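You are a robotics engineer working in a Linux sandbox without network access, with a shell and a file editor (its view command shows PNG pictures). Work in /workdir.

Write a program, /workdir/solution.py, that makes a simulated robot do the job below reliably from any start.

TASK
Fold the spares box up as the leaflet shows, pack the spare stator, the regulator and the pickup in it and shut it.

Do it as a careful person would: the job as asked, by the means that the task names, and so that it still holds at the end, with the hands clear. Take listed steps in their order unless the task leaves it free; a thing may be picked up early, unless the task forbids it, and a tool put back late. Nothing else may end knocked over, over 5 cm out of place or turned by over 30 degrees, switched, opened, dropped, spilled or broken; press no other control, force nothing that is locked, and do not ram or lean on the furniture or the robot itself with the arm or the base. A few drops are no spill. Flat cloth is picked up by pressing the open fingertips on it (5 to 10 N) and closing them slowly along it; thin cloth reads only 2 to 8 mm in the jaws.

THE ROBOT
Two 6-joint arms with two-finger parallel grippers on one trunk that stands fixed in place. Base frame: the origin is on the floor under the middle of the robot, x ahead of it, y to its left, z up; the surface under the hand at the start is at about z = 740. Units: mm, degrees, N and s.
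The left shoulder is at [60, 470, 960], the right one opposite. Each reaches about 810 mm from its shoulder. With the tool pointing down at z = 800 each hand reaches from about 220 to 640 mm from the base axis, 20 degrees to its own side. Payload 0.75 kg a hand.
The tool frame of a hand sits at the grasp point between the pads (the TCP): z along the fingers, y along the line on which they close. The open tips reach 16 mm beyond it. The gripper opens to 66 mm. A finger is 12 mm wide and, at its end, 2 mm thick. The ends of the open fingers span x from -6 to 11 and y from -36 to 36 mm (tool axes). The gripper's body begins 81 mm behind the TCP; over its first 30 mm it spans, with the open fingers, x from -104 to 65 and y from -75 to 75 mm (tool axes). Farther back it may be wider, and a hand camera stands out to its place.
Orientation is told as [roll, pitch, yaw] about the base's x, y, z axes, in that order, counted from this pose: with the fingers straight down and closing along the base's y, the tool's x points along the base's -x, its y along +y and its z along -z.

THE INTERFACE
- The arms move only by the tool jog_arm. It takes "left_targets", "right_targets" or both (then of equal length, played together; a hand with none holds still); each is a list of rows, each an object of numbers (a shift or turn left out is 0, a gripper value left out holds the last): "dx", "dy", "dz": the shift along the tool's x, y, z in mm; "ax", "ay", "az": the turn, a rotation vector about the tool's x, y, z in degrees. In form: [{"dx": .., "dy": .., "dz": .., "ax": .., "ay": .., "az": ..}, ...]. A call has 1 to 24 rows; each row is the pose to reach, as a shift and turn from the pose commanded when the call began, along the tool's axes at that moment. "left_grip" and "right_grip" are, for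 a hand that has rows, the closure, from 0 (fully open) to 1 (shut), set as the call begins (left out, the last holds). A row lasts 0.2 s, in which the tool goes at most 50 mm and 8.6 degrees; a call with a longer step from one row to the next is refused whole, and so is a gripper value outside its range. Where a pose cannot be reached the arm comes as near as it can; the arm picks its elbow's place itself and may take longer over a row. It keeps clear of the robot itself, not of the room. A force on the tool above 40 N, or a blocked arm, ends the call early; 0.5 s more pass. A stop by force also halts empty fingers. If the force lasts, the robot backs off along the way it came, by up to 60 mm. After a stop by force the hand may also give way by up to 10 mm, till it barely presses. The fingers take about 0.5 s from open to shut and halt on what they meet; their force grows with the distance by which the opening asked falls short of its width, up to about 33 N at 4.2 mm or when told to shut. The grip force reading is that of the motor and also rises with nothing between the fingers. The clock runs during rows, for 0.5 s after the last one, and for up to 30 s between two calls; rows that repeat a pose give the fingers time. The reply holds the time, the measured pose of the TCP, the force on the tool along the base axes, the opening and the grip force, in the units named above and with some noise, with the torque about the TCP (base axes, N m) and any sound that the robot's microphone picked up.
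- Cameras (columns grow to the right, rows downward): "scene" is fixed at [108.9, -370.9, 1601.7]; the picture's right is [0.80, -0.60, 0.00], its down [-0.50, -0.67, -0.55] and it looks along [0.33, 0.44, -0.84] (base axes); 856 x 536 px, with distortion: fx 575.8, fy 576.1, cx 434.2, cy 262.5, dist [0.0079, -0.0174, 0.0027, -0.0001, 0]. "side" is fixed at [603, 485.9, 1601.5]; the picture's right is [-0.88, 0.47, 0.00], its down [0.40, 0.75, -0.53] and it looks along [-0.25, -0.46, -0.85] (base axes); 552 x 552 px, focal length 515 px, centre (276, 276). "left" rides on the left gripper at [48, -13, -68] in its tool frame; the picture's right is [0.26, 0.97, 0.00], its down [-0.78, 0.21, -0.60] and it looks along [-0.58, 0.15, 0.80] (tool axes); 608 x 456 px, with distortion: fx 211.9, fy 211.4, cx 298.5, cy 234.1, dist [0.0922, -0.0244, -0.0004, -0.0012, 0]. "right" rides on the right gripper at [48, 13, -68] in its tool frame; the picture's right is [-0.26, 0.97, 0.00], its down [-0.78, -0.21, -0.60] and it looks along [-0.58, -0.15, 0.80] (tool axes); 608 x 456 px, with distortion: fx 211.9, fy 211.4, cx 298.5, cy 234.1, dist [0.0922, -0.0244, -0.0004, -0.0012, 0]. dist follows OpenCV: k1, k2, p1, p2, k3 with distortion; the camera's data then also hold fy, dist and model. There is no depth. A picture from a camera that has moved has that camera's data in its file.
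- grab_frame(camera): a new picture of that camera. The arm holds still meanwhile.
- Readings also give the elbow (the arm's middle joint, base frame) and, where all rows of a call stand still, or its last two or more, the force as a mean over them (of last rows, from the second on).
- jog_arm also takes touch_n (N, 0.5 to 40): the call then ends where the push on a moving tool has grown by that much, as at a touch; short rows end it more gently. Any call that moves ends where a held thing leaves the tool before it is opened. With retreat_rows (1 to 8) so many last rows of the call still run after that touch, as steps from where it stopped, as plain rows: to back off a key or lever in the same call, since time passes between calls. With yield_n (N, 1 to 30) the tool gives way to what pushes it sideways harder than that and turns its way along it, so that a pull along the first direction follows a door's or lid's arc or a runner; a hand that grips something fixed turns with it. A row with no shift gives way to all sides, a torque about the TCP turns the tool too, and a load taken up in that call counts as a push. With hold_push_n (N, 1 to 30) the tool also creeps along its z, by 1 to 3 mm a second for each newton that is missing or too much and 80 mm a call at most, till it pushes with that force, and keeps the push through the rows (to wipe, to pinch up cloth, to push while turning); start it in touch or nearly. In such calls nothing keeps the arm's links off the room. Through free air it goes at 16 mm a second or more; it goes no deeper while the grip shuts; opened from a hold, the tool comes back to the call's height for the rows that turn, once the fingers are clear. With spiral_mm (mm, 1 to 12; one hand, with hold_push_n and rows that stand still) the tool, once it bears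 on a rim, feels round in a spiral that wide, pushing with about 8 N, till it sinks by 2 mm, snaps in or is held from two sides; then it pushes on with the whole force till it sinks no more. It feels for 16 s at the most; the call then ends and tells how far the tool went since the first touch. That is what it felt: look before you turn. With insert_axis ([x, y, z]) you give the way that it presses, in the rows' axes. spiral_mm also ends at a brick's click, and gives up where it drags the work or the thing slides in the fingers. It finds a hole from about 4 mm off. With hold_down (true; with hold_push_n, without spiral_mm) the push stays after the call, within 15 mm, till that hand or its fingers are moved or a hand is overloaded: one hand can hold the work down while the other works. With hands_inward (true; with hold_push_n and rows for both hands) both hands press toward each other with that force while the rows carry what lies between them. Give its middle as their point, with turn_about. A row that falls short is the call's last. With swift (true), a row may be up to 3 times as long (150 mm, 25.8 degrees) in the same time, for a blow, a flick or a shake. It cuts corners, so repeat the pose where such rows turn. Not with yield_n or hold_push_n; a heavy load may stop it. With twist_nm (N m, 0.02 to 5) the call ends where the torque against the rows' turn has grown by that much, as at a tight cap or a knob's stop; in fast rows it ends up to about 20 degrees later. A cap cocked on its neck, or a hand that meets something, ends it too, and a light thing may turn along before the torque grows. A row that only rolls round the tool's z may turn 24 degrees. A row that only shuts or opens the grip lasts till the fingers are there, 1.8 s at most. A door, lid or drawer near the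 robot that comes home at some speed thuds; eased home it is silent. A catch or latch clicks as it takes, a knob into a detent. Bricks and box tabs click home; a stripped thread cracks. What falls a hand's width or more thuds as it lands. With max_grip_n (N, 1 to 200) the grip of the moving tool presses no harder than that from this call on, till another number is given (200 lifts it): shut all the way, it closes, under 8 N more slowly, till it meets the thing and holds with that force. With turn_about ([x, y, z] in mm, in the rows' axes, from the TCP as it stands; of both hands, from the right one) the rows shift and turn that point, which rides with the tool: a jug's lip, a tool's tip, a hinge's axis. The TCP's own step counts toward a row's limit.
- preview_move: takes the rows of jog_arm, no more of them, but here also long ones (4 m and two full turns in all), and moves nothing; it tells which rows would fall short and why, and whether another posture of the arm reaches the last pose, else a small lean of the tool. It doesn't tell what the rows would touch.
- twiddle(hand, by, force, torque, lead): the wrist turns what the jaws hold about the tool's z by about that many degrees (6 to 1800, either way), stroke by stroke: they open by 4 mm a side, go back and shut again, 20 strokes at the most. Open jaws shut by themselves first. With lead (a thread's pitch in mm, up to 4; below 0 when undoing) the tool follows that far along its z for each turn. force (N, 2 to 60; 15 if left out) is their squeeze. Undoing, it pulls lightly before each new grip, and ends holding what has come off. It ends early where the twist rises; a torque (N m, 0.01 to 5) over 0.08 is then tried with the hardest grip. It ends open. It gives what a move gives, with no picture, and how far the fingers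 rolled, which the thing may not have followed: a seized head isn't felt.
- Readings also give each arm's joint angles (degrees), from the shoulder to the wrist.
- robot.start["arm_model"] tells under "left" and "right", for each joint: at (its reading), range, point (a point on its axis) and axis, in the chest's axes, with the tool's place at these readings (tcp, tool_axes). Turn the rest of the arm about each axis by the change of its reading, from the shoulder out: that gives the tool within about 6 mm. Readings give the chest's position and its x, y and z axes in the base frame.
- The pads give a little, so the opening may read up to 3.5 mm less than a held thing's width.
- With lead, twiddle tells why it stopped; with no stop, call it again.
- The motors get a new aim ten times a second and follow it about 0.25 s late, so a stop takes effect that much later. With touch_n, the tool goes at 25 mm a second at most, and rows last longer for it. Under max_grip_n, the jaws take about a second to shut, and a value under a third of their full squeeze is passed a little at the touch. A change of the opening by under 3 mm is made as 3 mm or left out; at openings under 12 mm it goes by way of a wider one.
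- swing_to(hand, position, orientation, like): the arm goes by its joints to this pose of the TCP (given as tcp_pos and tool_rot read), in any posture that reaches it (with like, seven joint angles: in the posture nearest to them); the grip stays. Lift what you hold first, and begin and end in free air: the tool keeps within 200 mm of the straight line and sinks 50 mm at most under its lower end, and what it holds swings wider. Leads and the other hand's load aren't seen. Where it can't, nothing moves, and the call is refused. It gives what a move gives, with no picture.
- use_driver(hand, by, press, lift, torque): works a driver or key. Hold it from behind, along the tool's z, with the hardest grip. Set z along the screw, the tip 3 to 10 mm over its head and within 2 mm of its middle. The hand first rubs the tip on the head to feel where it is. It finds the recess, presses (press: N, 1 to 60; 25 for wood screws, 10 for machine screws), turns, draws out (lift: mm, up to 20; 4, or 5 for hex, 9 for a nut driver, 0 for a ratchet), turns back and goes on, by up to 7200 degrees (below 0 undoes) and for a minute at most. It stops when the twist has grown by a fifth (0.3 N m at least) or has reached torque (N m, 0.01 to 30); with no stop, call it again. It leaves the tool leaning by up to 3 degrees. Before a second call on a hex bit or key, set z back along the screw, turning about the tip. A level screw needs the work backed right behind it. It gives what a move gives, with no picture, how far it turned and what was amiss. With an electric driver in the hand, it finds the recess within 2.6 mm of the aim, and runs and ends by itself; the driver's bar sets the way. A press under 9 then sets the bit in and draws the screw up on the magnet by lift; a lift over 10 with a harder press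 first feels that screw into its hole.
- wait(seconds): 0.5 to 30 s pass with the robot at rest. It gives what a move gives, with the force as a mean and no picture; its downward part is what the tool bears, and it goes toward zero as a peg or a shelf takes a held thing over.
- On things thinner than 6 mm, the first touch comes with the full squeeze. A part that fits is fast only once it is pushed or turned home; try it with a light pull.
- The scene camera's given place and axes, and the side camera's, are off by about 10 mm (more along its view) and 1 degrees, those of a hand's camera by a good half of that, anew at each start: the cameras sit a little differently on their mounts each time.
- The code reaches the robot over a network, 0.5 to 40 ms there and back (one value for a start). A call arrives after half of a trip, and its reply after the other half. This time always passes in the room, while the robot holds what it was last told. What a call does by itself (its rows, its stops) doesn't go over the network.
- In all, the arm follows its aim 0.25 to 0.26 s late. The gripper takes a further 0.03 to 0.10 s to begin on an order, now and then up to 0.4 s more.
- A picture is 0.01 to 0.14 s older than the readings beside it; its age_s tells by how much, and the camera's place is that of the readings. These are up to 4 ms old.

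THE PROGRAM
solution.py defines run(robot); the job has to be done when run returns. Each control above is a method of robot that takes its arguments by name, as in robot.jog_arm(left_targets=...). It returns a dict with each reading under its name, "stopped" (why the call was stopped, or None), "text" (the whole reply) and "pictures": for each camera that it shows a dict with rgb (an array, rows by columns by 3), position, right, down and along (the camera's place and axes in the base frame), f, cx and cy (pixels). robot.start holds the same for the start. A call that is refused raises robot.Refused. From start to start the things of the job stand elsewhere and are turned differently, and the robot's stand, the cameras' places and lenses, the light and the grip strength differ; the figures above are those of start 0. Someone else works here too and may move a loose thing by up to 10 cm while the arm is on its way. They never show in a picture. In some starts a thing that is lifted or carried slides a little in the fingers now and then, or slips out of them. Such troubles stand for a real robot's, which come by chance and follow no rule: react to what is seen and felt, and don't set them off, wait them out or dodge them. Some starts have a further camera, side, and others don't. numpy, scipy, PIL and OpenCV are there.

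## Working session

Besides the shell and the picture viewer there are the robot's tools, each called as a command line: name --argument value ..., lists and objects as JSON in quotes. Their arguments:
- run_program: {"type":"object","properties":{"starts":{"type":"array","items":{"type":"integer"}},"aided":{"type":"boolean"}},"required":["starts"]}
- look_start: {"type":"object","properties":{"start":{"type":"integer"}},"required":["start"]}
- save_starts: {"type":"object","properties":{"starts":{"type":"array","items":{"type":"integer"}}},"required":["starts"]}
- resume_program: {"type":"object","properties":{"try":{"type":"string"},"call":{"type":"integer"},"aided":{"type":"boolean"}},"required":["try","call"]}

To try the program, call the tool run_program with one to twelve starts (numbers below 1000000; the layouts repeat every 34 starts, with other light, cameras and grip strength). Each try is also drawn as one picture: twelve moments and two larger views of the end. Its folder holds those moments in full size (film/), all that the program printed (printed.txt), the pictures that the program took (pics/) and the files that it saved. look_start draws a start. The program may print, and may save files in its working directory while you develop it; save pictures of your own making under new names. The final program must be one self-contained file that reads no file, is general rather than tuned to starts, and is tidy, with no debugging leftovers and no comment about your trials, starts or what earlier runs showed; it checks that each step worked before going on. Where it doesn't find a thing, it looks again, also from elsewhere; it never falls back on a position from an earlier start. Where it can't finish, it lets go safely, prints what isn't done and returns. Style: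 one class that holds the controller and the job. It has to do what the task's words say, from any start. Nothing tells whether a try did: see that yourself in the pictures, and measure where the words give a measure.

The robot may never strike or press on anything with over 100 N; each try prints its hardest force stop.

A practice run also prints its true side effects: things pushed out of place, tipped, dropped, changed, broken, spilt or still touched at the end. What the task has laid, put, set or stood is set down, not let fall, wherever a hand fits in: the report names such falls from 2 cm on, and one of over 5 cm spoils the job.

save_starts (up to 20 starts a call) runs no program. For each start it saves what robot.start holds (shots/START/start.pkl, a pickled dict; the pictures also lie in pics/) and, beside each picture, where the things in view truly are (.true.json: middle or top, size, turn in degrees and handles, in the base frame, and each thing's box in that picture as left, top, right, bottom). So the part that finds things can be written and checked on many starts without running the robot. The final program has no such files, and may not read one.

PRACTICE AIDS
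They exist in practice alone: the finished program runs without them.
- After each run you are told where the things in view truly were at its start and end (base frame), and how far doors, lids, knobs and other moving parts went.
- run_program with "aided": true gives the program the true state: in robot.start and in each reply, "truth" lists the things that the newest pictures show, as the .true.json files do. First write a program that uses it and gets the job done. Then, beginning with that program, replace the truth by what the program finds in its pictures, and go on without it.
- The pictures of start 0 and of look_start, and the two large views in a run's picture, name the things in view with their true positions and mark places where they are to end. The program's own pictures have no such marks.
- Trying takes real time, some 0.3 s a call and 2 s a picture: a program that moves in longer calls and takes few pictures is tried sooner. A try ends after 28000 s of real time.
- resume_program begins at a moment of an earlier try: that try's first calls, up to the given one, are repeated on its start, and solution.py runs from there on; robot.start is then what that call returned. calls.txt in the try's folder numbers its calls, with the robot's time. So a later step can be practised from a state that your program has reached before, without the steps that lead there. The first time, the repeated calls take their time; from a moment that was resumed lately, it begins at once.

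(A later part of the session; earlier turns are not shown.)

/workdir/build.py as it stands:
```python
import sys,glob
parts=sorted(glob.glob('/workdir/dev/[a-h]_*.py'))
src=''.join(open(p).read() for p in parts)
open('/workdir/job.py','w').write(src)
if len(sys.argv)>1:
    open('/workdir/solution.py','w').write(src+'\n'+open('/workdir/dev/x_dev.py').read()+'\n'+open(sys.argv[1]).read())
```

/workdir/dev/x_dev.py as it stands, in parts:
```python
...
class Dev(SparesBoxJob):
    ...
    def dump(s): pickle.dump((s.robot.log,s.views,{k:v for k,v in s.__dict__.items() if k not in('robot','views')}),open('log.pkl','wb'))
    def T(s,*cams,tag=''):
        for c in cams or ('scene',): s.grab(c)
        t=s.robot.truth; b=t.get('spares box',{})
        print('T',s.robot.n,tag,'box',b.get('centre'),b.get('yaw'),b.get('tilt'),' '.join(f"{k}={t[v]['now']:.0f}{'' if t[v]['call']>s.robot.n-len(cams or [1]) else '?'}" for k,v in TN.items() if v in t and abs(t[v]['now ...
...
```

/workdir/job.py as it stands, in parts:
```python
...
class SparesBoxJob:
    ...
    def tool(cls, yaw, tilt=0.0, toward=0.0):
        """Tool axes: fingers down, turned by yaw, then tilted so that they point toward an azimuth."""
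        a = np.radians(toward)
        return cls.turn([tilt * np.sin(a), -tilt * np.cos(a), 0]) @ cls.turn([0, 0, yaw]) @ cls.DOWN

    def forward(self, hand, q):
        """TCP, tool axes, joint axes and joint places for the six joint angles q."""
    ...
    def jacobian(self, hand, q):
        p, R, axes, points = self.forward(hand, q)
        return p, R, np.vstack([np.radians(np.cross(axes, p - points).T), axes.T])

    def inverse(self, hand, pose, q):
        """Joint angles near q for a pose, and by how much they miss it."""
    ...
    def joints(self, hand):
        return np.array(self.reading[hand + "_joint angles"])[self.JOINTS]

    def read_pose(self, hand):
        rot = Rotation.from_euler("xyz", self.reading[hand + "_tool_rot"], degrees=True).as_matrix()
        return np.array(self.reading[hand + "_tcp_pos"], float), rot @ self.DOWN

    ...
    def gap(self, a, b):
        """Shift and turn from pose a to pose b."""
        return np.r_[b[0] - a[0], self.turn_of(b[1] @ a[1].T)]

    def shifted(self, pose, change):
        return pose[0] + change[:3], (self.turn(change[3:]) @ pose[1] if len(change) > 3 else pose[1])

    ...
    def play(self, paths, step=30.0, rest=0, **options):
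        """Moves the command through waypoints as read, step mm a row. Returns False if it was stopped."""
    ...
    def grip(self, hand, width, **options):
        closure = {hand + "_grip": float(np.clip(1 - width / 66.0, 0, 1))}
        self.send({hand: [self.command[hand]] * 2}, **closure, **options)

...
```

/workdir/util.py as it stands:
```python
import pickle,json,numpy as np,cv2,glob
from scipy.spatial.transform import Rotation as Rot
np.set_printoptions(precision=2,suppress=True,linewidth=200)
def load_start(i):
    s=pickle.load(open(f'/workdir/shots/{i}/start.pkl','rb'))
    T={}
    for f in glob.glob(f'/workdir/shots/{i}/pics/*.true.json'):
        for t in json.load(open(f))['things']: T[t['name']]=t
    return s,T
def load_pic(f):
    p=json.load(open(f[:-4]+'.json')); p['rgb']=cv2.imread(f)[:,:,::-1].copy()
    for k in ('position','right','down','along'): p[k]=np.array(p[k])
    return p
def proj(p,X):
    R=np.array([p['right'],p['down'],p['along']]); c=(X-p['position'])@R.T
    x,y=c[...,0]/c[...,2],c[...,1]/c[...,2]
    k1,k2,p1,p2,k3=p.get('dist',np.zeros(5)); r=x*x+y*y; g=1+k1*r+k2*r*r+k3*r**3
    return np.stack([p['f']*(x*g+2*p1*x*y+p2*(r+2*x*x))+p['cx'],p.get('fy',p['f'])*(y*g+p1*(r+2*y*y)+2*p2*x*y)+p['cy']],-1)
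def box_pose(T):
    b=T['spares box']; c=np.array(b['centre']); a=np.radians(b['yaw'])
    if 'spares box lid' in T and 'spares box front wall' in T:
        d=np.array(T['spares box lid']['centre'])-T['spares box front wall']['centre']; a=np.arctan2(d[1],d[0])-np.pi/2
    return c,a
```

```bash
cd /workdir && head -42 runs/005_start5/printed.txt | cut -c1-200 | sed 's/ w 6.*//'
```

```text
True
True
cal 1361.0 0.7502756339581036 [ 1.5 -0.5  0.9 -1.5 -2.9  2.2 -5.6 -3.6  0.9 -0.2  0.1 -0.5 -0.9 -0.2  0.6  0.9  0.9  1.4 -1.9 -9.5 -0.3  0.3  0.7  0.4] [319.7  69.8 740.    0.    0.    7.3]
T 16  box [319.0, 71.0, 741.0] 8.0 0 
CK start 18 33.0
H 19 0 3 left tip [160.2  -1.3  42.5] cmd-read [ 2.4  1.3 -2.6  0.5 -0.7 -0.1] F [-4.4, 4.5, 1.0]
H 20 0 6 left tip [162.3  -3.8  42.5] cmd-read [ 3.1  3.4 -2.6  0.6 -0.5  0. ] F [-5.5, 4.6, 1.3]
H 21 0 9 left tip [164.4  -5.8  42.4] cmd-read [ 3.6  5.1 -2.4  0.6 -0.5  0. ] F [-4.7, 3.8, 1.1]
H 22 0 6 left tip [163.5  -4.6  39.7] cmd-read [ 1.8  4.   0.2  0.5 -0.5  0. ] F [2.3, -2.0, -0.3]
H 23 0 3 left tip [160.3  -0.6  32.3] cmd-read [ 2.3  0.7  7.5  0.1 -1.1 -0. ] F [4.6, -4.8, -1.1]
H 24 0 0 left tip [158.2   1.7  28.4] cmd-read [ 1.7 -1.3 11.4 -0.1 -1.4  0. ] F [5.9, -4.4, -1.1]
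H 25 0 -3 left tip [155.2   2.   29.1] cmd-read [ 1.7 -1.3 10.7 -0.  -1.3  0. ] F [5.2, -4.2, -2.7]
H 26 0 -6 left tip [152.8   2.9  29.2] cmd-read [ 1.3 -1.8 10.6 -0.1 -1.3  0. ] F [5.5, -4.4, -2.0]
H 27 0 -9 left tip [150.8   3.7  29.4] cmd-read [ 0.3 -2.4 10.4 -0.1 -1.3  0. ] F [5.1, -4.7, -1.6]
H 28 0 0 left tip [155.5  -2.4  40.8] cmd-read [ 4.   2.9 -0.9  0.5 -0.5  0.1] F [-4.3, 2.5, 0.3]
H 29 1 3 left tip [155.9  -2.7  41.1] cmd-read [ 3.4  6.1 -1.2  0.6 -0.5  0.1] F [0.4, -0.7, 0.6]
H 30 1 6 left tip [156.6   1.8  36.5] cmd-read [ 3.3  4.6  3.4  0.3 -0.9  0.1] F [2.7, -2.4, -0.5]
H 31 1 9 left tip [156.1   6.5  31.5] cmd-read [ 4.3  3.2  8.3  0.  -1.2  0.1] F [4.8, -4.8, -1.2]
H 32 1 6 left tip [156.2   6.6  31.6] cmd-read [ 4.3  0.1  8.2  0.  -1.2  0.1] F [0.0, -0.5, -0.7]
H 33 1 3 left tip [158.3   3.7  36.6] cmd-read [ 1.9 -0.4  3.3  0.3 -0.9  0.1] F [-3.9, 2.9, 0.3]
H 34 1 0 left tip [160.4   0.5  41.7] cmd-read [-0.4 -0.6 -1.8  0.6 -0.4 -0. ] F [-6.0, 4.1, 0.6]
H 35 1 -3 left tip [159.8  -2.2  41.4] cmd-read [-0.2 -0.8 -1.5  0.7 -0.5 -0.1] F [-4.4, 4.6, 0.3]
H 36 1 -6 left tip [158.7  -4.6  41.2] cmd-read [ 0.5 -1.3 -1.3  0.7 -0.4 -0.1] F [-5.8, 4.5, 1.2]
H 37 1 -9 left tip [158.9  -7.7  41.1] cmd-read [-0.  -1.3 -1.1  0.7 -0.4 -0.1] F [-4.2, 4.7, 0.6]
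H 38 1 0 left tip [154.5  -2.5  30.2] cmd-read [ 4.8  3.3  9.6  0.  -1.1 -0. ] F [6.0, -4.5, -2.1]
H 39 2 3 left tip [153.5  -1.4  29.5] cmd-read [ 5.9  2.4 13.3 -0.2 -1.3 -0. ] F [2.8, -2.0, -1.4]
H 40 2 6 left tip [153.4  -1.2  32.1] cmd-read [ 6.   2.2 13.7 -0.2 -1.4 -0. ] F [2.3, -2.7, -2.4]
H 41 2 9 left tip [153.1  -0.7  35.5] cmd-read [ 6.3  1.8 13.3 -0.3 -1.4 -0. ] F [4.0, -2.6, -1.6]
H 42 2 6 left tip [153.2  -0.6  35.6] cmd-read [ 6.3  1.7 10.1 -0.3 -1.4 -0. ] F [1.6, -1.8, -1.8]
H 43 2 3 left tip [154.   -1.8  35.6] cmd-read [ 5.4  2.7  7.2  0.  -1.2 -0. ] F [1.4, -1.2, -1.5]
H 44 2 0 left tip [155.4  -2.8  35.7] cmd-read [ 3.9  3.4  4.2  0.3 -0.9  0.1] F [2.5, -3.0, -0.1]
H 45 2 -3 left tip [156.   -3.8  35.8] cmd-read [ 3.3  4.2  1.1  0.5 -0.6 -0. ] F [1.4, -1.3, 0.1]
H 46 2 -6 left tip [156.9  -4.6  35.8] cmd-read [ 2.3  4.8 -1.8  0.6 -0.3 -0. ] F [1.6, -0.8, 1.3]
H 47 2 -9 left tip [157.8  -5.4  35.5] cmd-read [ 1.4  5.4 -4.5  0.9 -0.1 -0. ] F [1.2, -0.7, 0.5]
H 48 2 0 left tip [155.8  -3.2  35.2] cmd-read [ 3.5  3.7  4.7  0.4 -0.6 -0. ] F [1.8, -2.2, -1.1]
H 49 wait left tip [155.6  -2.7  35.4] cmd-read [ 3.8  3.2  4.5  0.3 -0.8 -0. ] F [0.8, -1.7, -0.7]
H 50 wait left tip [155.7  -2.7  35.6] cmd-read [ 3.7  3.2  4.3  0.3 -0.8 -0. ] F [0.8, -1.1, -1.0]
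H 51 wait left tip [155.7  -2.6  35.6] cmd-read [ 3.7  3.1  4.3  0.3 -0.8 -0. ] F [0.6, -0.7, -0.5]
H 52  right tip [ -5.8 -20.1  18.6] cmd-read [-4.  -0.5 -3.7  0.1  0.7  0. ] F [0.8, -0.1, 1.9] w 0.0 q [ 59.  46.  78.  24.  37. 122.]
   # 53 ["stopped in row 6 (right hand): the force on the tool changed by as much as was asked; the commanded pose now lies on the row's line, as far along as the tool got"]
H 53 touch right tip [ -6.4 -20.6   5.7] cmd-read [-3.5 -0.  -0.   0.3  0.5  0.2] F [-0.6, 0.3, 0.8] w 0.0 q [ 59.  48.  78.  24.  36. 121.]
H 54 press right tip [ -6.5 -20.9   5.6] cmd-read [-3.4  0.3 -2.9  0.4  0.5  0.2] F [-0.6, -0.6, 2.1] w 0.0 q [ 59.  48.  78.  24.  36. 122.]
```

```bash
cd /workdir && cat > t8.py <<'E'
from util import *
import sys
from job import SparesBoxJob as Jb
log,views,d=pickle.load(open(sys.argv[1],'rb'))
j=Jb.__new__(Jb); j.__dict__.update(d)
prev={}
for k,(n,name,kw,r,cmd) in enumerate(log[:-1]):
    if name!='jog_arm': continue
    j.reading.update(r); cmd=log[k+1][4]
    for h in j.HANDS:
        if h+'_targets' not in kw: continue
        q=j.joints(h); p,R,J=j.jacobian(h,q)
        lag=np.linalg.solve(J,j.gap(j.read_pose(h),cmd[h]))
        tau=(J/np.array([np.pi/180*1000]*3+[1]*3)[:,None]).T@np.r_[r[h+'_contact_force'],r[h+'_torque']]
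        dq=q-prev.get(h,q); prev[h]=q
        print(n,h[0],'q',q.round(0),'dq',dq.round(1),'lag',lag.round(2),'tau',tau.round(2))
E
python3 t8.py runs/005_start5/log.pkl | sed 's/  */ /g' | awk 'NR<34 || NR>47'
```

```text
1 r q [ 31. 0. 111. -0. 68. 29.] dq [0. 0. 0. 0. 0. 0.] lag [-0.41 -0.76 0.67 -0.09 -0.5 -0.32] tau [ 0.18 0.16 -0.72 0.13 -0.58 0.03]
2 l q [54. 25. 87. 2. 71. 52.] dq [0. 0. 0. 0. 0. 0.] lag [-0.21 -0.52 -0. 0.02 0.06 -0.37] tau [ 0.13 0.25 -1.27 0.09 -1.02 0.02]
4 l q [ 51. 26. 100. 36. 36. -56.] dq [ -2.9 0.8 13.6 34.6 -34.7 -109. ] lag [-0.45 0.59 0.12 -0.48 0.05 0.13] tau [ 0.4 -0.7 -0.41 0.14 0.1 0.02]
6 l q [ 45. 27. 92. 2. 62. 113.] dq [ -5.8 1.4 -8. -34.4 26.1 169.3] lag [-0.38 0.48 -0.38 -0.18 0.25 0.33] tau [ 0.39 -0.07 0.95 0.11 0.7 -0.02]
8 l q [ 30. 0. 112. 2. 70. 28.] dq [-15. -27.4 20.1 0.5 7.7 -84.4] lag [-0.16 -0.34 -0.18 -0.69 0.56 0.01] tau [-0.13 0.1 -0.77 -0.06 -0.62 0.04]
9 r q [60. 37. 65. -1. 77. 57.] dq [ 28.3 36.9 -46.3 -0.6 9. 28.4] lag [-0.18 0.3 -0.87 0.59 0.29 -0.13] tau [0.26 0.35 1.19 0.07 0.82 0. ]
11 r q [ 57. 36. 82. 25. 38. -42.] dq [ -2.3 -0.8 16.5 25.3 -38.8 -98.9] lag [-0.19 0.02 0.46 1.17 -0.25 -0.75] tau [ 0.12 0.03 0.31 -0. 0.17 0. ]
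13 r q [ 52. 38. 74. -1. 68. 119.] dq [ -5.3 1.4 -8. -25.3 29.7 161. ] lag [-0.28 0.23 -0.25 0.57 -0.11 -0.14] tau [ 0.1 0.69 1.4 -0.01 0.81 -0.07]
17 r q [ 52. 38. 73. -1. 68. 120.] dq [ 0. 0.1 -0.3 0.1 0.2 0.1] lag [-0.24 0.06 0.1 0.51 -0.38 -0.08] tau [-0.22 0.32 0.93 -0.1 0.6 -0.03]
18 l q [40. 53. 52. 2. 78. 47.] dq [ 10.3 52.9 -60.4 0.1 7.6 18.4] lag [ 0.26 0.62 -0.94 -0.82 0.33 0.47] tau [-0.3 0.43 1.28 -0.14 1.01 -0.05]
18 r q [ 59. 42. 77. 21. 42. 125.] dq [ 7. 3.7 4.1 21.6 -25.6 5.7] lag [ 0.3 0.06 0.69 1.22 -0.6 -0.32] tau [-0.13 -0.78 -0.34 -0.03 0.01 -0.04]
19 l q [40. 56. 51. 2. 77. 47.] dq [ 0. 2.6 -1.3 0. -0.9 0. ] lag [ 0.03 0.24 0.02 -0.84 -0.52 0.2 ] tau [-0.26 0.51 1.55 -0.12 1.32 0. ]
20 l q [40. 56. 50. 2. 77. 47.] dq [ 0. 0.6 -1.2 0. 0.3 0. ] lag [-0.18 0.25 0. -0.82 -0.24 0.05] tau [0.06 0.41 1.62 0.08 1.42 0.04]
21 l q [40. 57. 48. 2. 78. 47.] dq [ 0. 0.8 -1.5 0. 0.6 0. ] lag [-0.35 0.03 0.4 -0.81 -0.41 -0.15] tau [0.09 0.3 1.3 0.11 1.15 0.04]
22 l q [40. 57. 49. 2. 77. 47.] dq [ 0. -0.1 0.6 0. -0.4 0. ] lag [-0.17 -0.46 0.86 -0.75 -0.45 0.04] tau [-0.03 -0.28 -0.71 0.04 -0.56 0.02]
23 l q [40. 57. 50. 2. 76. 47.] dq [ 0. 0. 1.6 0. -0.8 0. ] lag [ 0.07 -1.05 0.53 -0.79 -0.25 0.26] tau [ 0.33 -0.49 -1.56 0.15 -1.29 -0.01]
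24 l q [40. 57. 51. 2. 76. 47.] dq [ 0. -0.2 1.1 0. -0.6 0. ] lag [ 0.27 -1.6 0.82 -0.81 -0.42 0.51] tau [-0.28 -0.63 -1.79 -0.08 -1.43 -0.05]
25 l q [41. 56. 53. 2. 75. 47.] dq [ 0.2 -0.7 1.4 0. -0.7 0.2] lag [ 0.27 -1.38 0.53 -0.82 -0.19 0.54] tau [-0.15 0.37 -1.18 -0.02 -1.31 -0.02]
26 l q [41. 55. 54. 2. 75. 47.] dq [ 0.1 -0.6 1.1 0. -0.5 0.1] lag [ 0.33 -1.43 0.62 -0.77 -0.31 0.6 ] tau [-0.14 -0.11 -1.52 -0.08 -1.4 -0.06]
27 l q [41. 55. 55. 2. 74. 47.] dq [ 0.1 -0.5 0.9 0. -0.5 0.1] lag [ 0.44 -1.49 0.78 -0.78 -0.4 0.73] tau [ 0.08 -0.32 -1.63 0.03 -1.39 -0.02]
28 l q [41. 55. 52. 2. 76. 47.] dq [ 0.1 0. -2.4 0. 1.4 0. ] lag [-0.22 0.32 -0.48 -0.79 0.12 0.08] tau [0.52 0.58 1.27 0.19 0.93 0.04]
29 l q [41. 55. 52. 2. 75. 47.] dq [ 0. 0. 0. 0. -0.1 0. ] lag [-0.4 -0.26 0.73 -0.85 -0.44 -0.1 ] tau [ 0.1 -0.4 -0.32 0.06 -0.08 0.04]
30 l q [41. 55. 53. 2. 75. 47.] dq [-0.4 0. 1. 0. -0.5 -0.4] lag [-0.3 -0.89 1.04 -0.79 -0.63 0.02] tau [-0.05 -0.3 -0.89 0.06 -0.7 0.06]
31 l q [40. 55. 54. 2. 74. 46.] dq [-0.2 0. 1. 0. -0.5 -0.3] lag [-0.26 -1.27 0.78 -0.81 -0.43 0.12] tau [ 0.19 -0.44 -1.62 0.15 -1.3 0.06]
32 l q [40. 55. 54. 2. 74. 46.] dq [0. 0. 0. 0. 0. 0.] lag [-0.02 -0.76 -0.22 -0.8 0.06 0.37] tau [ 0.22 0.29 0.05 0.1 -0.11 -0.01]
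33 l q [40. 55. 53. 2. 75. 46.] dq [ 0. 0. -1.1 0. 0.6 0. ] lag [ 0.18 -0.28 -0.15 -0.78 -0.07 0.5 ] tau [ 0.23 0.59 1.27 0.09 0.91 -0.01]
34 l q [40. 55. 52. 2. 76. 47.] dq [ 0. 0. -1. 0. 0.5 0.2] lag [ 0.34 0.25 -0.15 -0.76 -0.02 0.52] tau [ 0.5 0.78 1.85 0.12 1.39 -0.01]
35 l q [41. 55. 51. 2. 76. 47.] dq [ 0.2 0.6 -1.1 0. 0.6 0.2] lag [ 0.37 0.27 -0.25 -0.84 -0. 0.55] tau [-0.28 0.8 1.66 -0.13 1.2 -0.02]
36 l q [41. 56. 50. 2. 76. 47.] dq [ 0.3 0.3 -0.6 0. 0.2 0.3] lag [ 0.33 0.57 -0.89 -0.78 0.41 0.49] tau [ 0.34 0.49 1.7 0.05 1.44 -0.06]
37 l q [41. 56. 49. 2. 77. 47.] dq [ 0.2 0.7 -1.3 0. 0.6 0.2] lag [ 0.37 0.46 -0.72 -0.78 0.35 0.5 ] tau [-0.34 0.62 1.51 -0.16 1.18 -0.05]
38 l q [41. 56. 52. 2. 76. 47.] dq [ 0. -0.1 2.3 0. -1.3 -0.1] lag [-0.31 -1.27 0.54 -0.77 -0.08 -0.09] tau [-0.42 -0.1 -1.57 -0.1 -1.48 0.05]
39 l q [41. 56. 52. 2. 76. 47.] dq [0. 0. 0.2 0. 0.1 0. ] lag [-0.31 -1.49 0.22 -0.79 0.18 -0.07] tau [-0.25 0.16 -0.64 -0.05 -0.72 0.04]
40 l q [41. 56. 52. 2. 76. 47.] dq [ 0. -0.2 0. 0. 0.3 0. ] lag [-0.28 -1.52 0.19 -0.86 0.16 -0.02] tau [ 0.24 0.66 -0.43 0.15 -0.79 0.01]
58 l q [ 40. 56. 57. 10. 77. 134.] dq [-0.7 0. 1.7 -0.1 -1.4 0. ] lag [-0.49 -0.66 0.61 -0.93 -0.01 0.26] tau [ 0.46 -0.1 -0.55 0.27 -0.44 0.02]
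59 l q [ 40. 56. 57. 9. 78. 134.] dq [ 0. 0. 0.1 -0.6 0.7 0.1] lag [-0.35 -1.04 0.09 -0.71 0.04 0.29] tau [-0.15 1.29 1.1 -0.16 0.35 -0.01]
60 l q [ 40. 56. 56. 9. 77. 134.] dq [ 0. 0. -0.2 -0.1 -0.3 0.1] lag [-0.21 -1.5 -0.1 -0.43 0.24 0.1 ] tau [ 0.35 0.5 -0.74 0.09 -0.91 -0.08]
61 l q [ 40. 56. 56. 10. 77. 134.] dq [ 0. -0.3 -0.1 0.4 0.2 0.1] lag [-0.06 -1.67 -0.25 -0.6 0.27 -0.01] tau [-0.14 0.8 0.16 -0.09 -0.27 -0.01]
62 l q [ 40. 56. 56. 10. 78. 134.] dq [ 0. 0. -0.5 0. 0.4 0. ] lag [ 0.11 -1.71 -0.08 -0.83 0.04 -0.14] tau [-0.18 0.49 0.1 -0.06 -0.2 0.03]
63 l q [ 40. 56. 56. 10. 77. 134.] dq [ 0. 0. -0.2 0.1 -0.8 -0.1] lag [ 0.05 -0.21 0.25 -0.79 -0.75 -0.44] tau [-0.44 -0.46 -0.35 -0.2 -0.14 -0.01]
```

```bash
cd /workdir && cat > dev/e2.py <<'E'
def run(robot):
    j=Dev(robot); out=[]; pr=[]
    def rec():
        r={}
        for h in j.HANDS:
            q=j.joints(h); qc=j.inverse(h,j.command[h],q)[0]; qr=j.inverse(h,j.read_pose(h),q)[0]
            r[h]=(q,qc,qr,np.r_[j.reading[h+'_contact_force'],j.reading[h+'_torque']],j.jacobian(h,q))
        return r
    for (x,y,z,yaw,tilt) in ((300,330,830,0,0),(330,200,830,0,0),(430,200,830,40,10),(330,140,850,-60,20),(470,170,850,0,0),(300,260,950,60,30)):
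        P={h:(np.array([x,sg*y,z],float),j.tool(sg*yaw,tilt,-sg*90)) for h,sg in (('left',1),('right',-1))}
        j.play({h:[P[h]] for h in P},step=45)
        q0={h:j.inverse(h,P[h],j.joints(h))[0] for h in P}
        for d in (0.5,1.5,2,2.5,0,-1,-1.5,-2,-2.5):
            j.play({h:[j.forward(h,q0[h]+d*np.array([-1,1,-1,1,1,1]))[:2]] for h in P},step=4)
            out.append((d,rec()))
    pickle.dump(out,open('fr.pkl','wb'))
    j.grip('left',0)
    for (x,y,tilt) in ((330,170,0),(360,60,25)):
        P=(np.array([x,y,800.]),j.tool(0,tilt,-90)); j.play({'left':[P]})
        j.play({'left':[j.shifted(P,[0,0,-70])]},step=4,touch_n=4); P=j.shifted(j.command['left'],[0,0,-18]); q0=j.inverse('left',P,j.joints('left'))[0]
        j.play({'left':[P]},step=4,rest=3); pr.append(rec())
        for k in range(5):
            for d in (1,-1,0):
                j.play({'left':[j.forward('left',q0+np.eye(6)[k]*d*[1,.7,.7,2,1.5][k])[:2]]},rest=4); r=rec(); r['mean']=j.reading.get('left_mean force'); pr.append(r)
        j.play({'left':[j.shifted(P,[0,0,70])]})
    pickle.dump(pr,open('pr.pkl','wb'))
E
python3 build.py dev/e2.py; cat > t9.py <<'E'
from util import *
for d in sorted(glob.glob('runs/006_*')):
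    out=pickle.load(open(d+'/fr.pkl','rb'))
    for h in ('left','right'):
        for k in range(6):
            o=out[9*k:9*k+9]; L=np.array([r[h][1]-r[h][0] for _,r in o]); q=o[0][1][h][0]; p=o[0][1][h][4][0]
            if d.endswith('31') or k in(0,4): print(d[-3:],h[0],q.round(0)[:5],int(np.hypot(p[0]-60,abs(p[1])-470)),'out',L[2:4].mean(0),'in',L[7:9].mean(0),'sd',(np.abs(L[2]-L[3])+np.abs(L[7]-L[8]))[1:3]/2)
    pr=pickle.load(open(d+'/pr.pkl','rb'))
    for b in (0,16):
        L=np.array([r['left'][1]-r['left'][0] for r in pr[b:b+16]]); Tq=np.array([(r['left'][4][2]/np.array([np.pi/180*1000]*3+[1]*3)[:,None]).T@r['left'][3] for r in pr[b:b+16]])
        print('kp',[ (round(-np.polyfit(np.radians(L[:,k]),Tq[:,k],1)[0]),round(np.corrcoef(L[:,k],Tq[:,k])[0,1],2)) for k in range(5)],'lag',L[0],'tau',Tq[0],'F',pr[b]['left'][3])
E
```

```text
(no output)
```

run_program --starts '[31,27]'

```text
start 31: the program ran to its end; ended at 121 s after 99 calls; force stops 0; side effects: none; picture: runs/006_start31/film.png
truly, at the start (base frame, mm): spares box middle [402.0, 1.0, 741.0], turned -8.0 degrees; spare stator middle [501.0, -254.0, 753.0], turned 130.0 degrees; spares box inside top [402.0, 3.0, 743.0], turned -8.0 degrees; regulator middle [375.0, -245.0, 751.0], turned -80.0 degrees; pickup middle [308.0, -364.0, 750.0], turned -131.0 degrees; spares box left side middle [281.0, 18.0, 741.0], turned to 0.0 degrees (shut 90.0, open 0.0); spares box left front ear middle [266.0, -83.0, 741.0], turned to -0.0 degrees (shut 90.0, open 0.0); spares box left back ear middle [295.0, 119.0, 741.0], turned to 0.0 degrees (shut 90.0, open 0.0); spares box front wall middle [387.0, -100.0, 741.0], turned to -0.0 degrees (shut 90.0, open 0.0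); spares box wall top middle [383.0, -129.0, 741.0], turned to -0.0 degrees (shut 90.0, open 0.0); spares box back wall middle [416.0, 102.0, 741.0], turned to -0.0 degrees (shut 90.0, open 0.0); spares box inner wall middle [379.0, -157.0, 741.0], turned to -0.0 degrees (shut 90.0, open 0.0); spares box left lid wing middle [320.0, 217.0, 741.0], turned to 0.0 degrees (shut 90.0, open 0.0); spares box right side middle [523.0, -16.0, 741.0], turned to 0.0 degrees (shut 90.0, open 0.0); spares box lid middle [430.0, 198.0, 741.0], turned to 0.0 degrees (shut 90.0, open 0.0); spares box right front ear middle [508.0, -118.0, 741.0], turned to -0.0 degrees (shut 90.0, open 0.0)
truly, at the end (base frame, mm): spares box middle [413.0, -12.0, 741.0], turned -8.0 degrees; spare stator middle [501.0, -254.0, 753.0], turned 130.0 degrees; spares box inside top [413.0, -10.0, 743.0], turned -8.0 degrees; regulator middle [375.0, -245.0, 751.0], turned -80.0 degrees; pickup middle [308.0, -364.0, 750.0], turned -131.0 degrees; spares box left back ear middle [306.0, 106.0, 742.0], turned to 0.1 degrees (shut 90.0, open 0.0); spares box back wall middle [427.0, 90.0, 742.0], turned to 0.0 degrees (shut 90.0, open 0.0); spares box left side middle [292.0, 5.0, 742.0], turned to 0.1 degrees (shut 90.0, open 0.0); spares box left lid wing middle [330.0, 204.0, 742.0], turned to 0.0 degrees (shut 90.0, open 0.0); spares box lid middle [440.0, 186.0, 742.0], turned to -0.0 degrees (shut 90.0, open 0.0); spares box left front ear middle [278.0, -96.0, 742.0], turned to 0.2 degrees (shut 90.0, open 0.0); spares box front wall middle [399.0, -113.0, 742.0], turned to 0.1 degrees (shut 90.0, open 0.0); spares box right back ear middle [548.0, 72.0, 742.0], turned to 0.1 degrees (shut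 90.0, open 0.0); spares box right side middle [534.0, -28.0, 742.0], turned to 0.1 degrees (shut 90.0, open 0.0); spares box wall top middle [395.0, -142.0, 742.0], turned to -0.0 degrees (shut 90.0, open 0.0); spares box right lid wing middle [551.0, 174.0, 742.0], turned to 0.0 degrees (shut 90.0, open 0.0)
truly, parts that move: spares box left side turns from 90 (shut) to 0 (open) degrees: 0 at the start, 0 to 0.1 on the way, 0.1 at the end; spares box left front ear turns from 90 (shut) to 0 (open) degrees: -0 at the start, -0 to 0.2 on the way, 0.2 at the end; spares box left back ear turns from 90 (shut) to 0 (open) degrees: 0 at the start, 0 to 0.1 on the way, 0.1 at the end; spares box front wall turns from 90 (shut) to 0 (open) degrees: -0 at the start, -0 to 0.2 on the way, 0.1 at the end; spares box wall top turns from 90 (shut) to 0 (open) degrees: -0 at the start, -0 to -0 on the way, -0 at the end; spares box back wall turns from 90 (shut) to 0 (open) degrees: -0 at the start, -0.2 to 0.1 on the way, 0 at the end; spares box inner wall turns from 90 (shut) to 0 (open) degrees: -0 at the start, -0 to -0 on the way, -0 at the end; spares box left lid wing turns from 90 (shut) to 0 (open) degrees: 0 at the start, 0 to 0 on the way, 0 at the end
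   # 63 ["stopped in row 14 (left hand): the force on the tool changed by as much as was asked; the commanded pose now lies on the row's line, as far along as the tool got"]
   # 82 ["stopped in row 14 (left hand): the force on the tool changed by as much as was asked; the commanded pose now lies on the row's line, as far along as the tool got"]

start 27: the program ran to its end; ended at 121 s after 99 calls; force stops 0; side effects: none; picture: runs/006_start27/film.png
truly, at the start (base frame, mm): spares box middle [385.0, 11.0, 741.0], turned 21.0 degrees; spare stator middle [524.0, -324.0, 753.0], turned -143.0 degrees; spares box inside top [384.0, 13.0, 743.0], turned 21.0 degrees; regulator middle [374.0, -292.0, 751.0], turned 101.0 degrees; pickup middle [486.0, -209.0, 750.0], turned 10.0 degrees; spares box back wall middle [349.0, 107.0, 741.0], turned to -0.0 degrees (shut 90.0, open 0.0); spares box left side middle [270.0, -31.0, 741.0], turned to 0.0 degrees (shut 90.0, open 0.0); spares box front wall middle [421.0, -84.0, 741.0], turned to -0.0 degrees (shut 90.0, open 0.0); spares box left back ear middle [235.0, 64.0, 741.0], turned to 0.0 degrees (shut 90.0, open 0.0); spares box right side middle [499.0, 54.0, 741.0], turned to 0.0 degrees (shut 90.0, open 0.0); spares box wall top middle [431.0, -111.0, 741.0], turned to -0.0 degrees (shut 90.0, open 0.0); spares box left front ear middle [306.0, -127.0, 741.0], turned to -0.0 degrees (shut 90.0, open 0.0); spares box right back ear middle [463.0, 150.0, 741.0], turned to 0.0 degrees (shut 90.0, open 0.0); spares box inner wall middle [441.0, -138.0, 741.0], turned to -0.0 degrees (shut 90.0, open 0.0); spares box lid middle [315.0, 198.0, 741.0], turned to 0.0 degrees (shut 90.0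, open 0.0); spares box right front ear middle [535.0, -42.0, 741.0], turned to -0.0 degrees (shut 90.0, open 0.0)
truly, at the end (base frame, mm): spares box middle [395.0, -3.0, 741.0], turned 21.0 degrees; spare stator middle [524.0, -324.0, 753.0], turned -143.0 degrees; spares box inside top [394.0, -2.0, 743.0], turned 21.0 degrees; regulator middle [374.0, -292.0, 751.0], turned 101.0 degrees; pickup middle [486.0, -209.0, 750.0], turned 10.0 degrees; spares box back wall middle [359.0, 92.0, 742.0], turned to 0.0 degrees (shut 90.0, open 0.0); spares box left back ear middle [245.0, 49.0, 742.0], turned to 0.1 degrees (shut 90.0, open 0.0); spares box left side middle [281.0, -46.0, 742.0], turned to 0.1 degrees (shut 90.0, open 0.0); spares box lid middle [324.0, 183.0, 742.0], turned to -0.0 degrees (shut 90.0, open 0.0); spares box right back ear middle [473.0, 135.0, 742.0], turned to 0.1 degrees (shut 90.0, open 0.0); spares box right side middle [509.0, 40.0, 742.0], turned to 0.1 degrees (shut 90.0, open 0.0); spares box left lid wing middle [219.0, 147.0, 742.0], turned to 0.3 degrees (shut 90.0, open 0.0); spares box front wall middle [431.0, -99.0, 742.0], turned to 0.1 degrees (shut 90.0, open 0.0); spares box right lid wing middle [427.0, 226.0, 742.0], turned to 0.2 degrees (shut 90.0, open 0.0); spares box left front ear middle [317.0, -142.0, 742.0], turned to 0.0 degrees (shut 90.0, open 0.0); spares box wall top middle [441.0, -126.0, 742.0], turned to -0.0 degrees (shut 90.0, open 0.0)
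truly, parts that move: spares box back wall turns from 90 (shut) to 0 (open) degrees: -0 at the start, -0.1 to 0.2 on the way, 0 at the end; spares box left side turns from 90 (shut) to 0 (open) degrees: 0 at the start, 0 to 0.1 on the way, 0.1 at the end; spares box front wall turns from 90 (shut) to 0 (open) degrees: -0 at the start, -0 to 0.2 on the way, 0.1 at the end; spares box left back ear turns from 90 (shut) to 0 (open) degrees: 0 at the start, 0 to 0.1 on the way, 0.1 at the end; spares box right side turns from 90 (shut) to 0 (open) degrees: 0 at the start, 0 to 0.1 on the way, 0.1 at the end; spares box wall top turns from 90 (shut) to 0 (open) degrees: -0 at the start, -0 to -0 on the way, -0 at the end; spares box left front ear turns from 90 (shut) to 0 (open) degrees: -0 at the start, -0 to -0 on the way, 0 at the end; spares box right back ear turns from 90 (shut) to 0 (open) degrees: 0 at the start, 0 to 0.1 on the way, 0.1 at the end
   # 63 ["stopped in row 13 (left hand): the force on the tool changed by as much as was asked; the commanded pose now lies on the row's line, as far along as the tool got"]
   # 82 ["stopped in row 13 (left hand): the force on the tool changed by as much as was asked; the commanded pose now lies on the row's line, as far along as the tool got"]
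```

```bash
cd /workdir && python3 t9.py | sed 's/  */ /g;s/np.float64//g'
```

```text
t27 l [ 30. 4. 135. 1. 41.] 278 out [-0.26 0.62 -0.66 -0.95 0.42 1.22] in [ 0.44 -0.17 0.18 -1.25 0.43 0.81] sd [0.1 0.15]
t27 l [36. 37. 75. 1. 68.] 505 out [-0.02 0.57 -0.67 -0.72 0.22 0.83] in [ 0.33 -0.98 0.32 -0.67 -0.06 -0.06] sd [0.05 0.2 ]
t27 r [ 30. 4. 134. 0. 41.] 279 out [-0.61 0.4 -0.59 0.33 0.42 0.23] in [ 0.39 -0.54 0.36 0.17 0.07 -0.51] sd [0.05 0.05]
t27 r [36. 38. 74. 0. 68.] 507 out [-0.37 0.02 -0.03 0.33 -0.12 0.23] in [ 0.39 -1.29 0.5 0.02 -0.18 -0.46] sd [0.1 0. ]
kp [(85, (-0.91)), (117, (-0.65)), (169, (-0.86)), (31, (-0.64)), (89, (-0.86))] lag [ 0. 2.54 -0.23 0.06 -1.19 -0.18] tau [ 0.01 -8.79 0.27 0.08 3.02 -0.04] F [-8.9 10. 29.3 0.22 0.44 -0.04]
kp [(73, (-0.76)), (134, (-0.78)), (126, (-0.9)), (17, (-0.53)), (72, (-0.69))] lag [-0.17 2.11 -0.37 -1.11 -0.35 0.44] tau [-0.45 -6.92 -1.12 0.25 1.06 0.05] F [-4.4 7.9 17.4 0.02 0.28 -0.09]
t31 l [ 30. 4. 134. 2. 41.] 280 out [-0.12 0.44 -0.46 -1.29 0.09 1.52] in [ 0.53 -0.3 0.19 -1.49 0.2 0.93] sd [0.15 0.15]
t31 l [ 45. 19. 112. 1. 50.] 381 out [-0.37 0.84 -0.79 -0.56 0.52 0.81] in [ 0.38 -0.41 0.15 -0.71 0.19 0.06] sd [0.05 0.05]
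t31 l [32. 28. 97. 13. 51.] 456 out [-0.37 0.5 -0.67 -0.86 0.1 0.83] in [ 0.29 -0.8 0.12 -0.96 0.01 0.04] sd [0. 0.]
t31 l [ 44. 18. 112. 24. 39.] 424 out [-0.22 0.71 -0.81 -0.99 0.21 1.26] in [ 0.34 -0.48 0.08 -0.99 -0.07 0.32] sd [0. 0.1]
t31 l [36. 38. 75. 1. 68.] 505 out [-0.32 0.57 -0.65 -0.67 0.11 0.73] in [ 0.43 -0.83 -0.1 -0.87 0.17 -0.11] sd [0.1 0.24]
t31 l [ 24. -11. 130. 36. 54.] 318 out [ 0.11 0.69 -1.06 -1.1 -0.13 1.53] in [ 0.87 -0.11 -0.17 -1.31 -0.36 1.04] sd [0.1 0.1]
t31 r [ 30. 4. 134. 0. 42.] 280 out [-0.21 0.54 -0.22 0.33 -0.08 0.41] in [ 0.68 -0.46 0.54 0.04 -0.28 0.2 ] sd [0.2 0.15]
t31 r [ 45. 19. 111. -0. 50.] 381 out [-0.31 0.28 -0.26 0.79 0.11 -0.29] in [ 0.49 -1.03 0.55 0.44 -0.38 -0.39] sd [0.1 0.2]
t31 r [32. 28. 97. 11. 51.] 457 out [-0.31 0.39 -0.29 0.48 0.03 0.15] in [ 0.39 -1.16 0.52 0.28 -0.32 -0.4 ] sd [0.05 0.1 ]
t31 r [ 44. 18. 112. 22. 39.] 425 out [-0.3 0.45 -0.49 0.81 0.1 0.02] in [ 0.35 -0.86 0.22 0.81 0. -0.58] sd [0.1 0.1]
t31 r [36. 38. 74. 0. 69.] 506 out [-0.31 0.08 -0.04 0.33 -0.35 0.17] in [ 0.29 -1.57 0.76 0.38 -0.5 -0.53] sd [0.05 0.2 ]
t31 r [ 25. -11. 129. 35. 54.] 319 out [-0.33 0.52 -0.47 0.37 0.11 0.26] in [ 0.47 -0.43 0.43 0.12 -0.24 -0.19] sd [0.15 0.2 ]
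kp [(67, (-0.75)), (161, (-0.71)), (190, (-0.93)), (40, (-0.74)), (92, (-0.79))] lag [ 0.1 2.71 -0.35 -0.65 -0.82 0.21] tau [-0.15 -9.64 -0.38 0.05 2.78 -0.02] F [-8.2 9.8 30.9 0.17 0.4 -0.03]
kp [(66, (-0.7)), (173, (-0.93)), (155, (-0.85)), (8, (-0.16)), (71, (-0.89))] lag [-0.37 1.84 0.1 -1.42 -0.5 0.64] tau [ 0.04 -6.78 -1.53 0.31 0.85 -0. ] F [-4.1 5.9 16.3 0. 0.17 -0.09]
```

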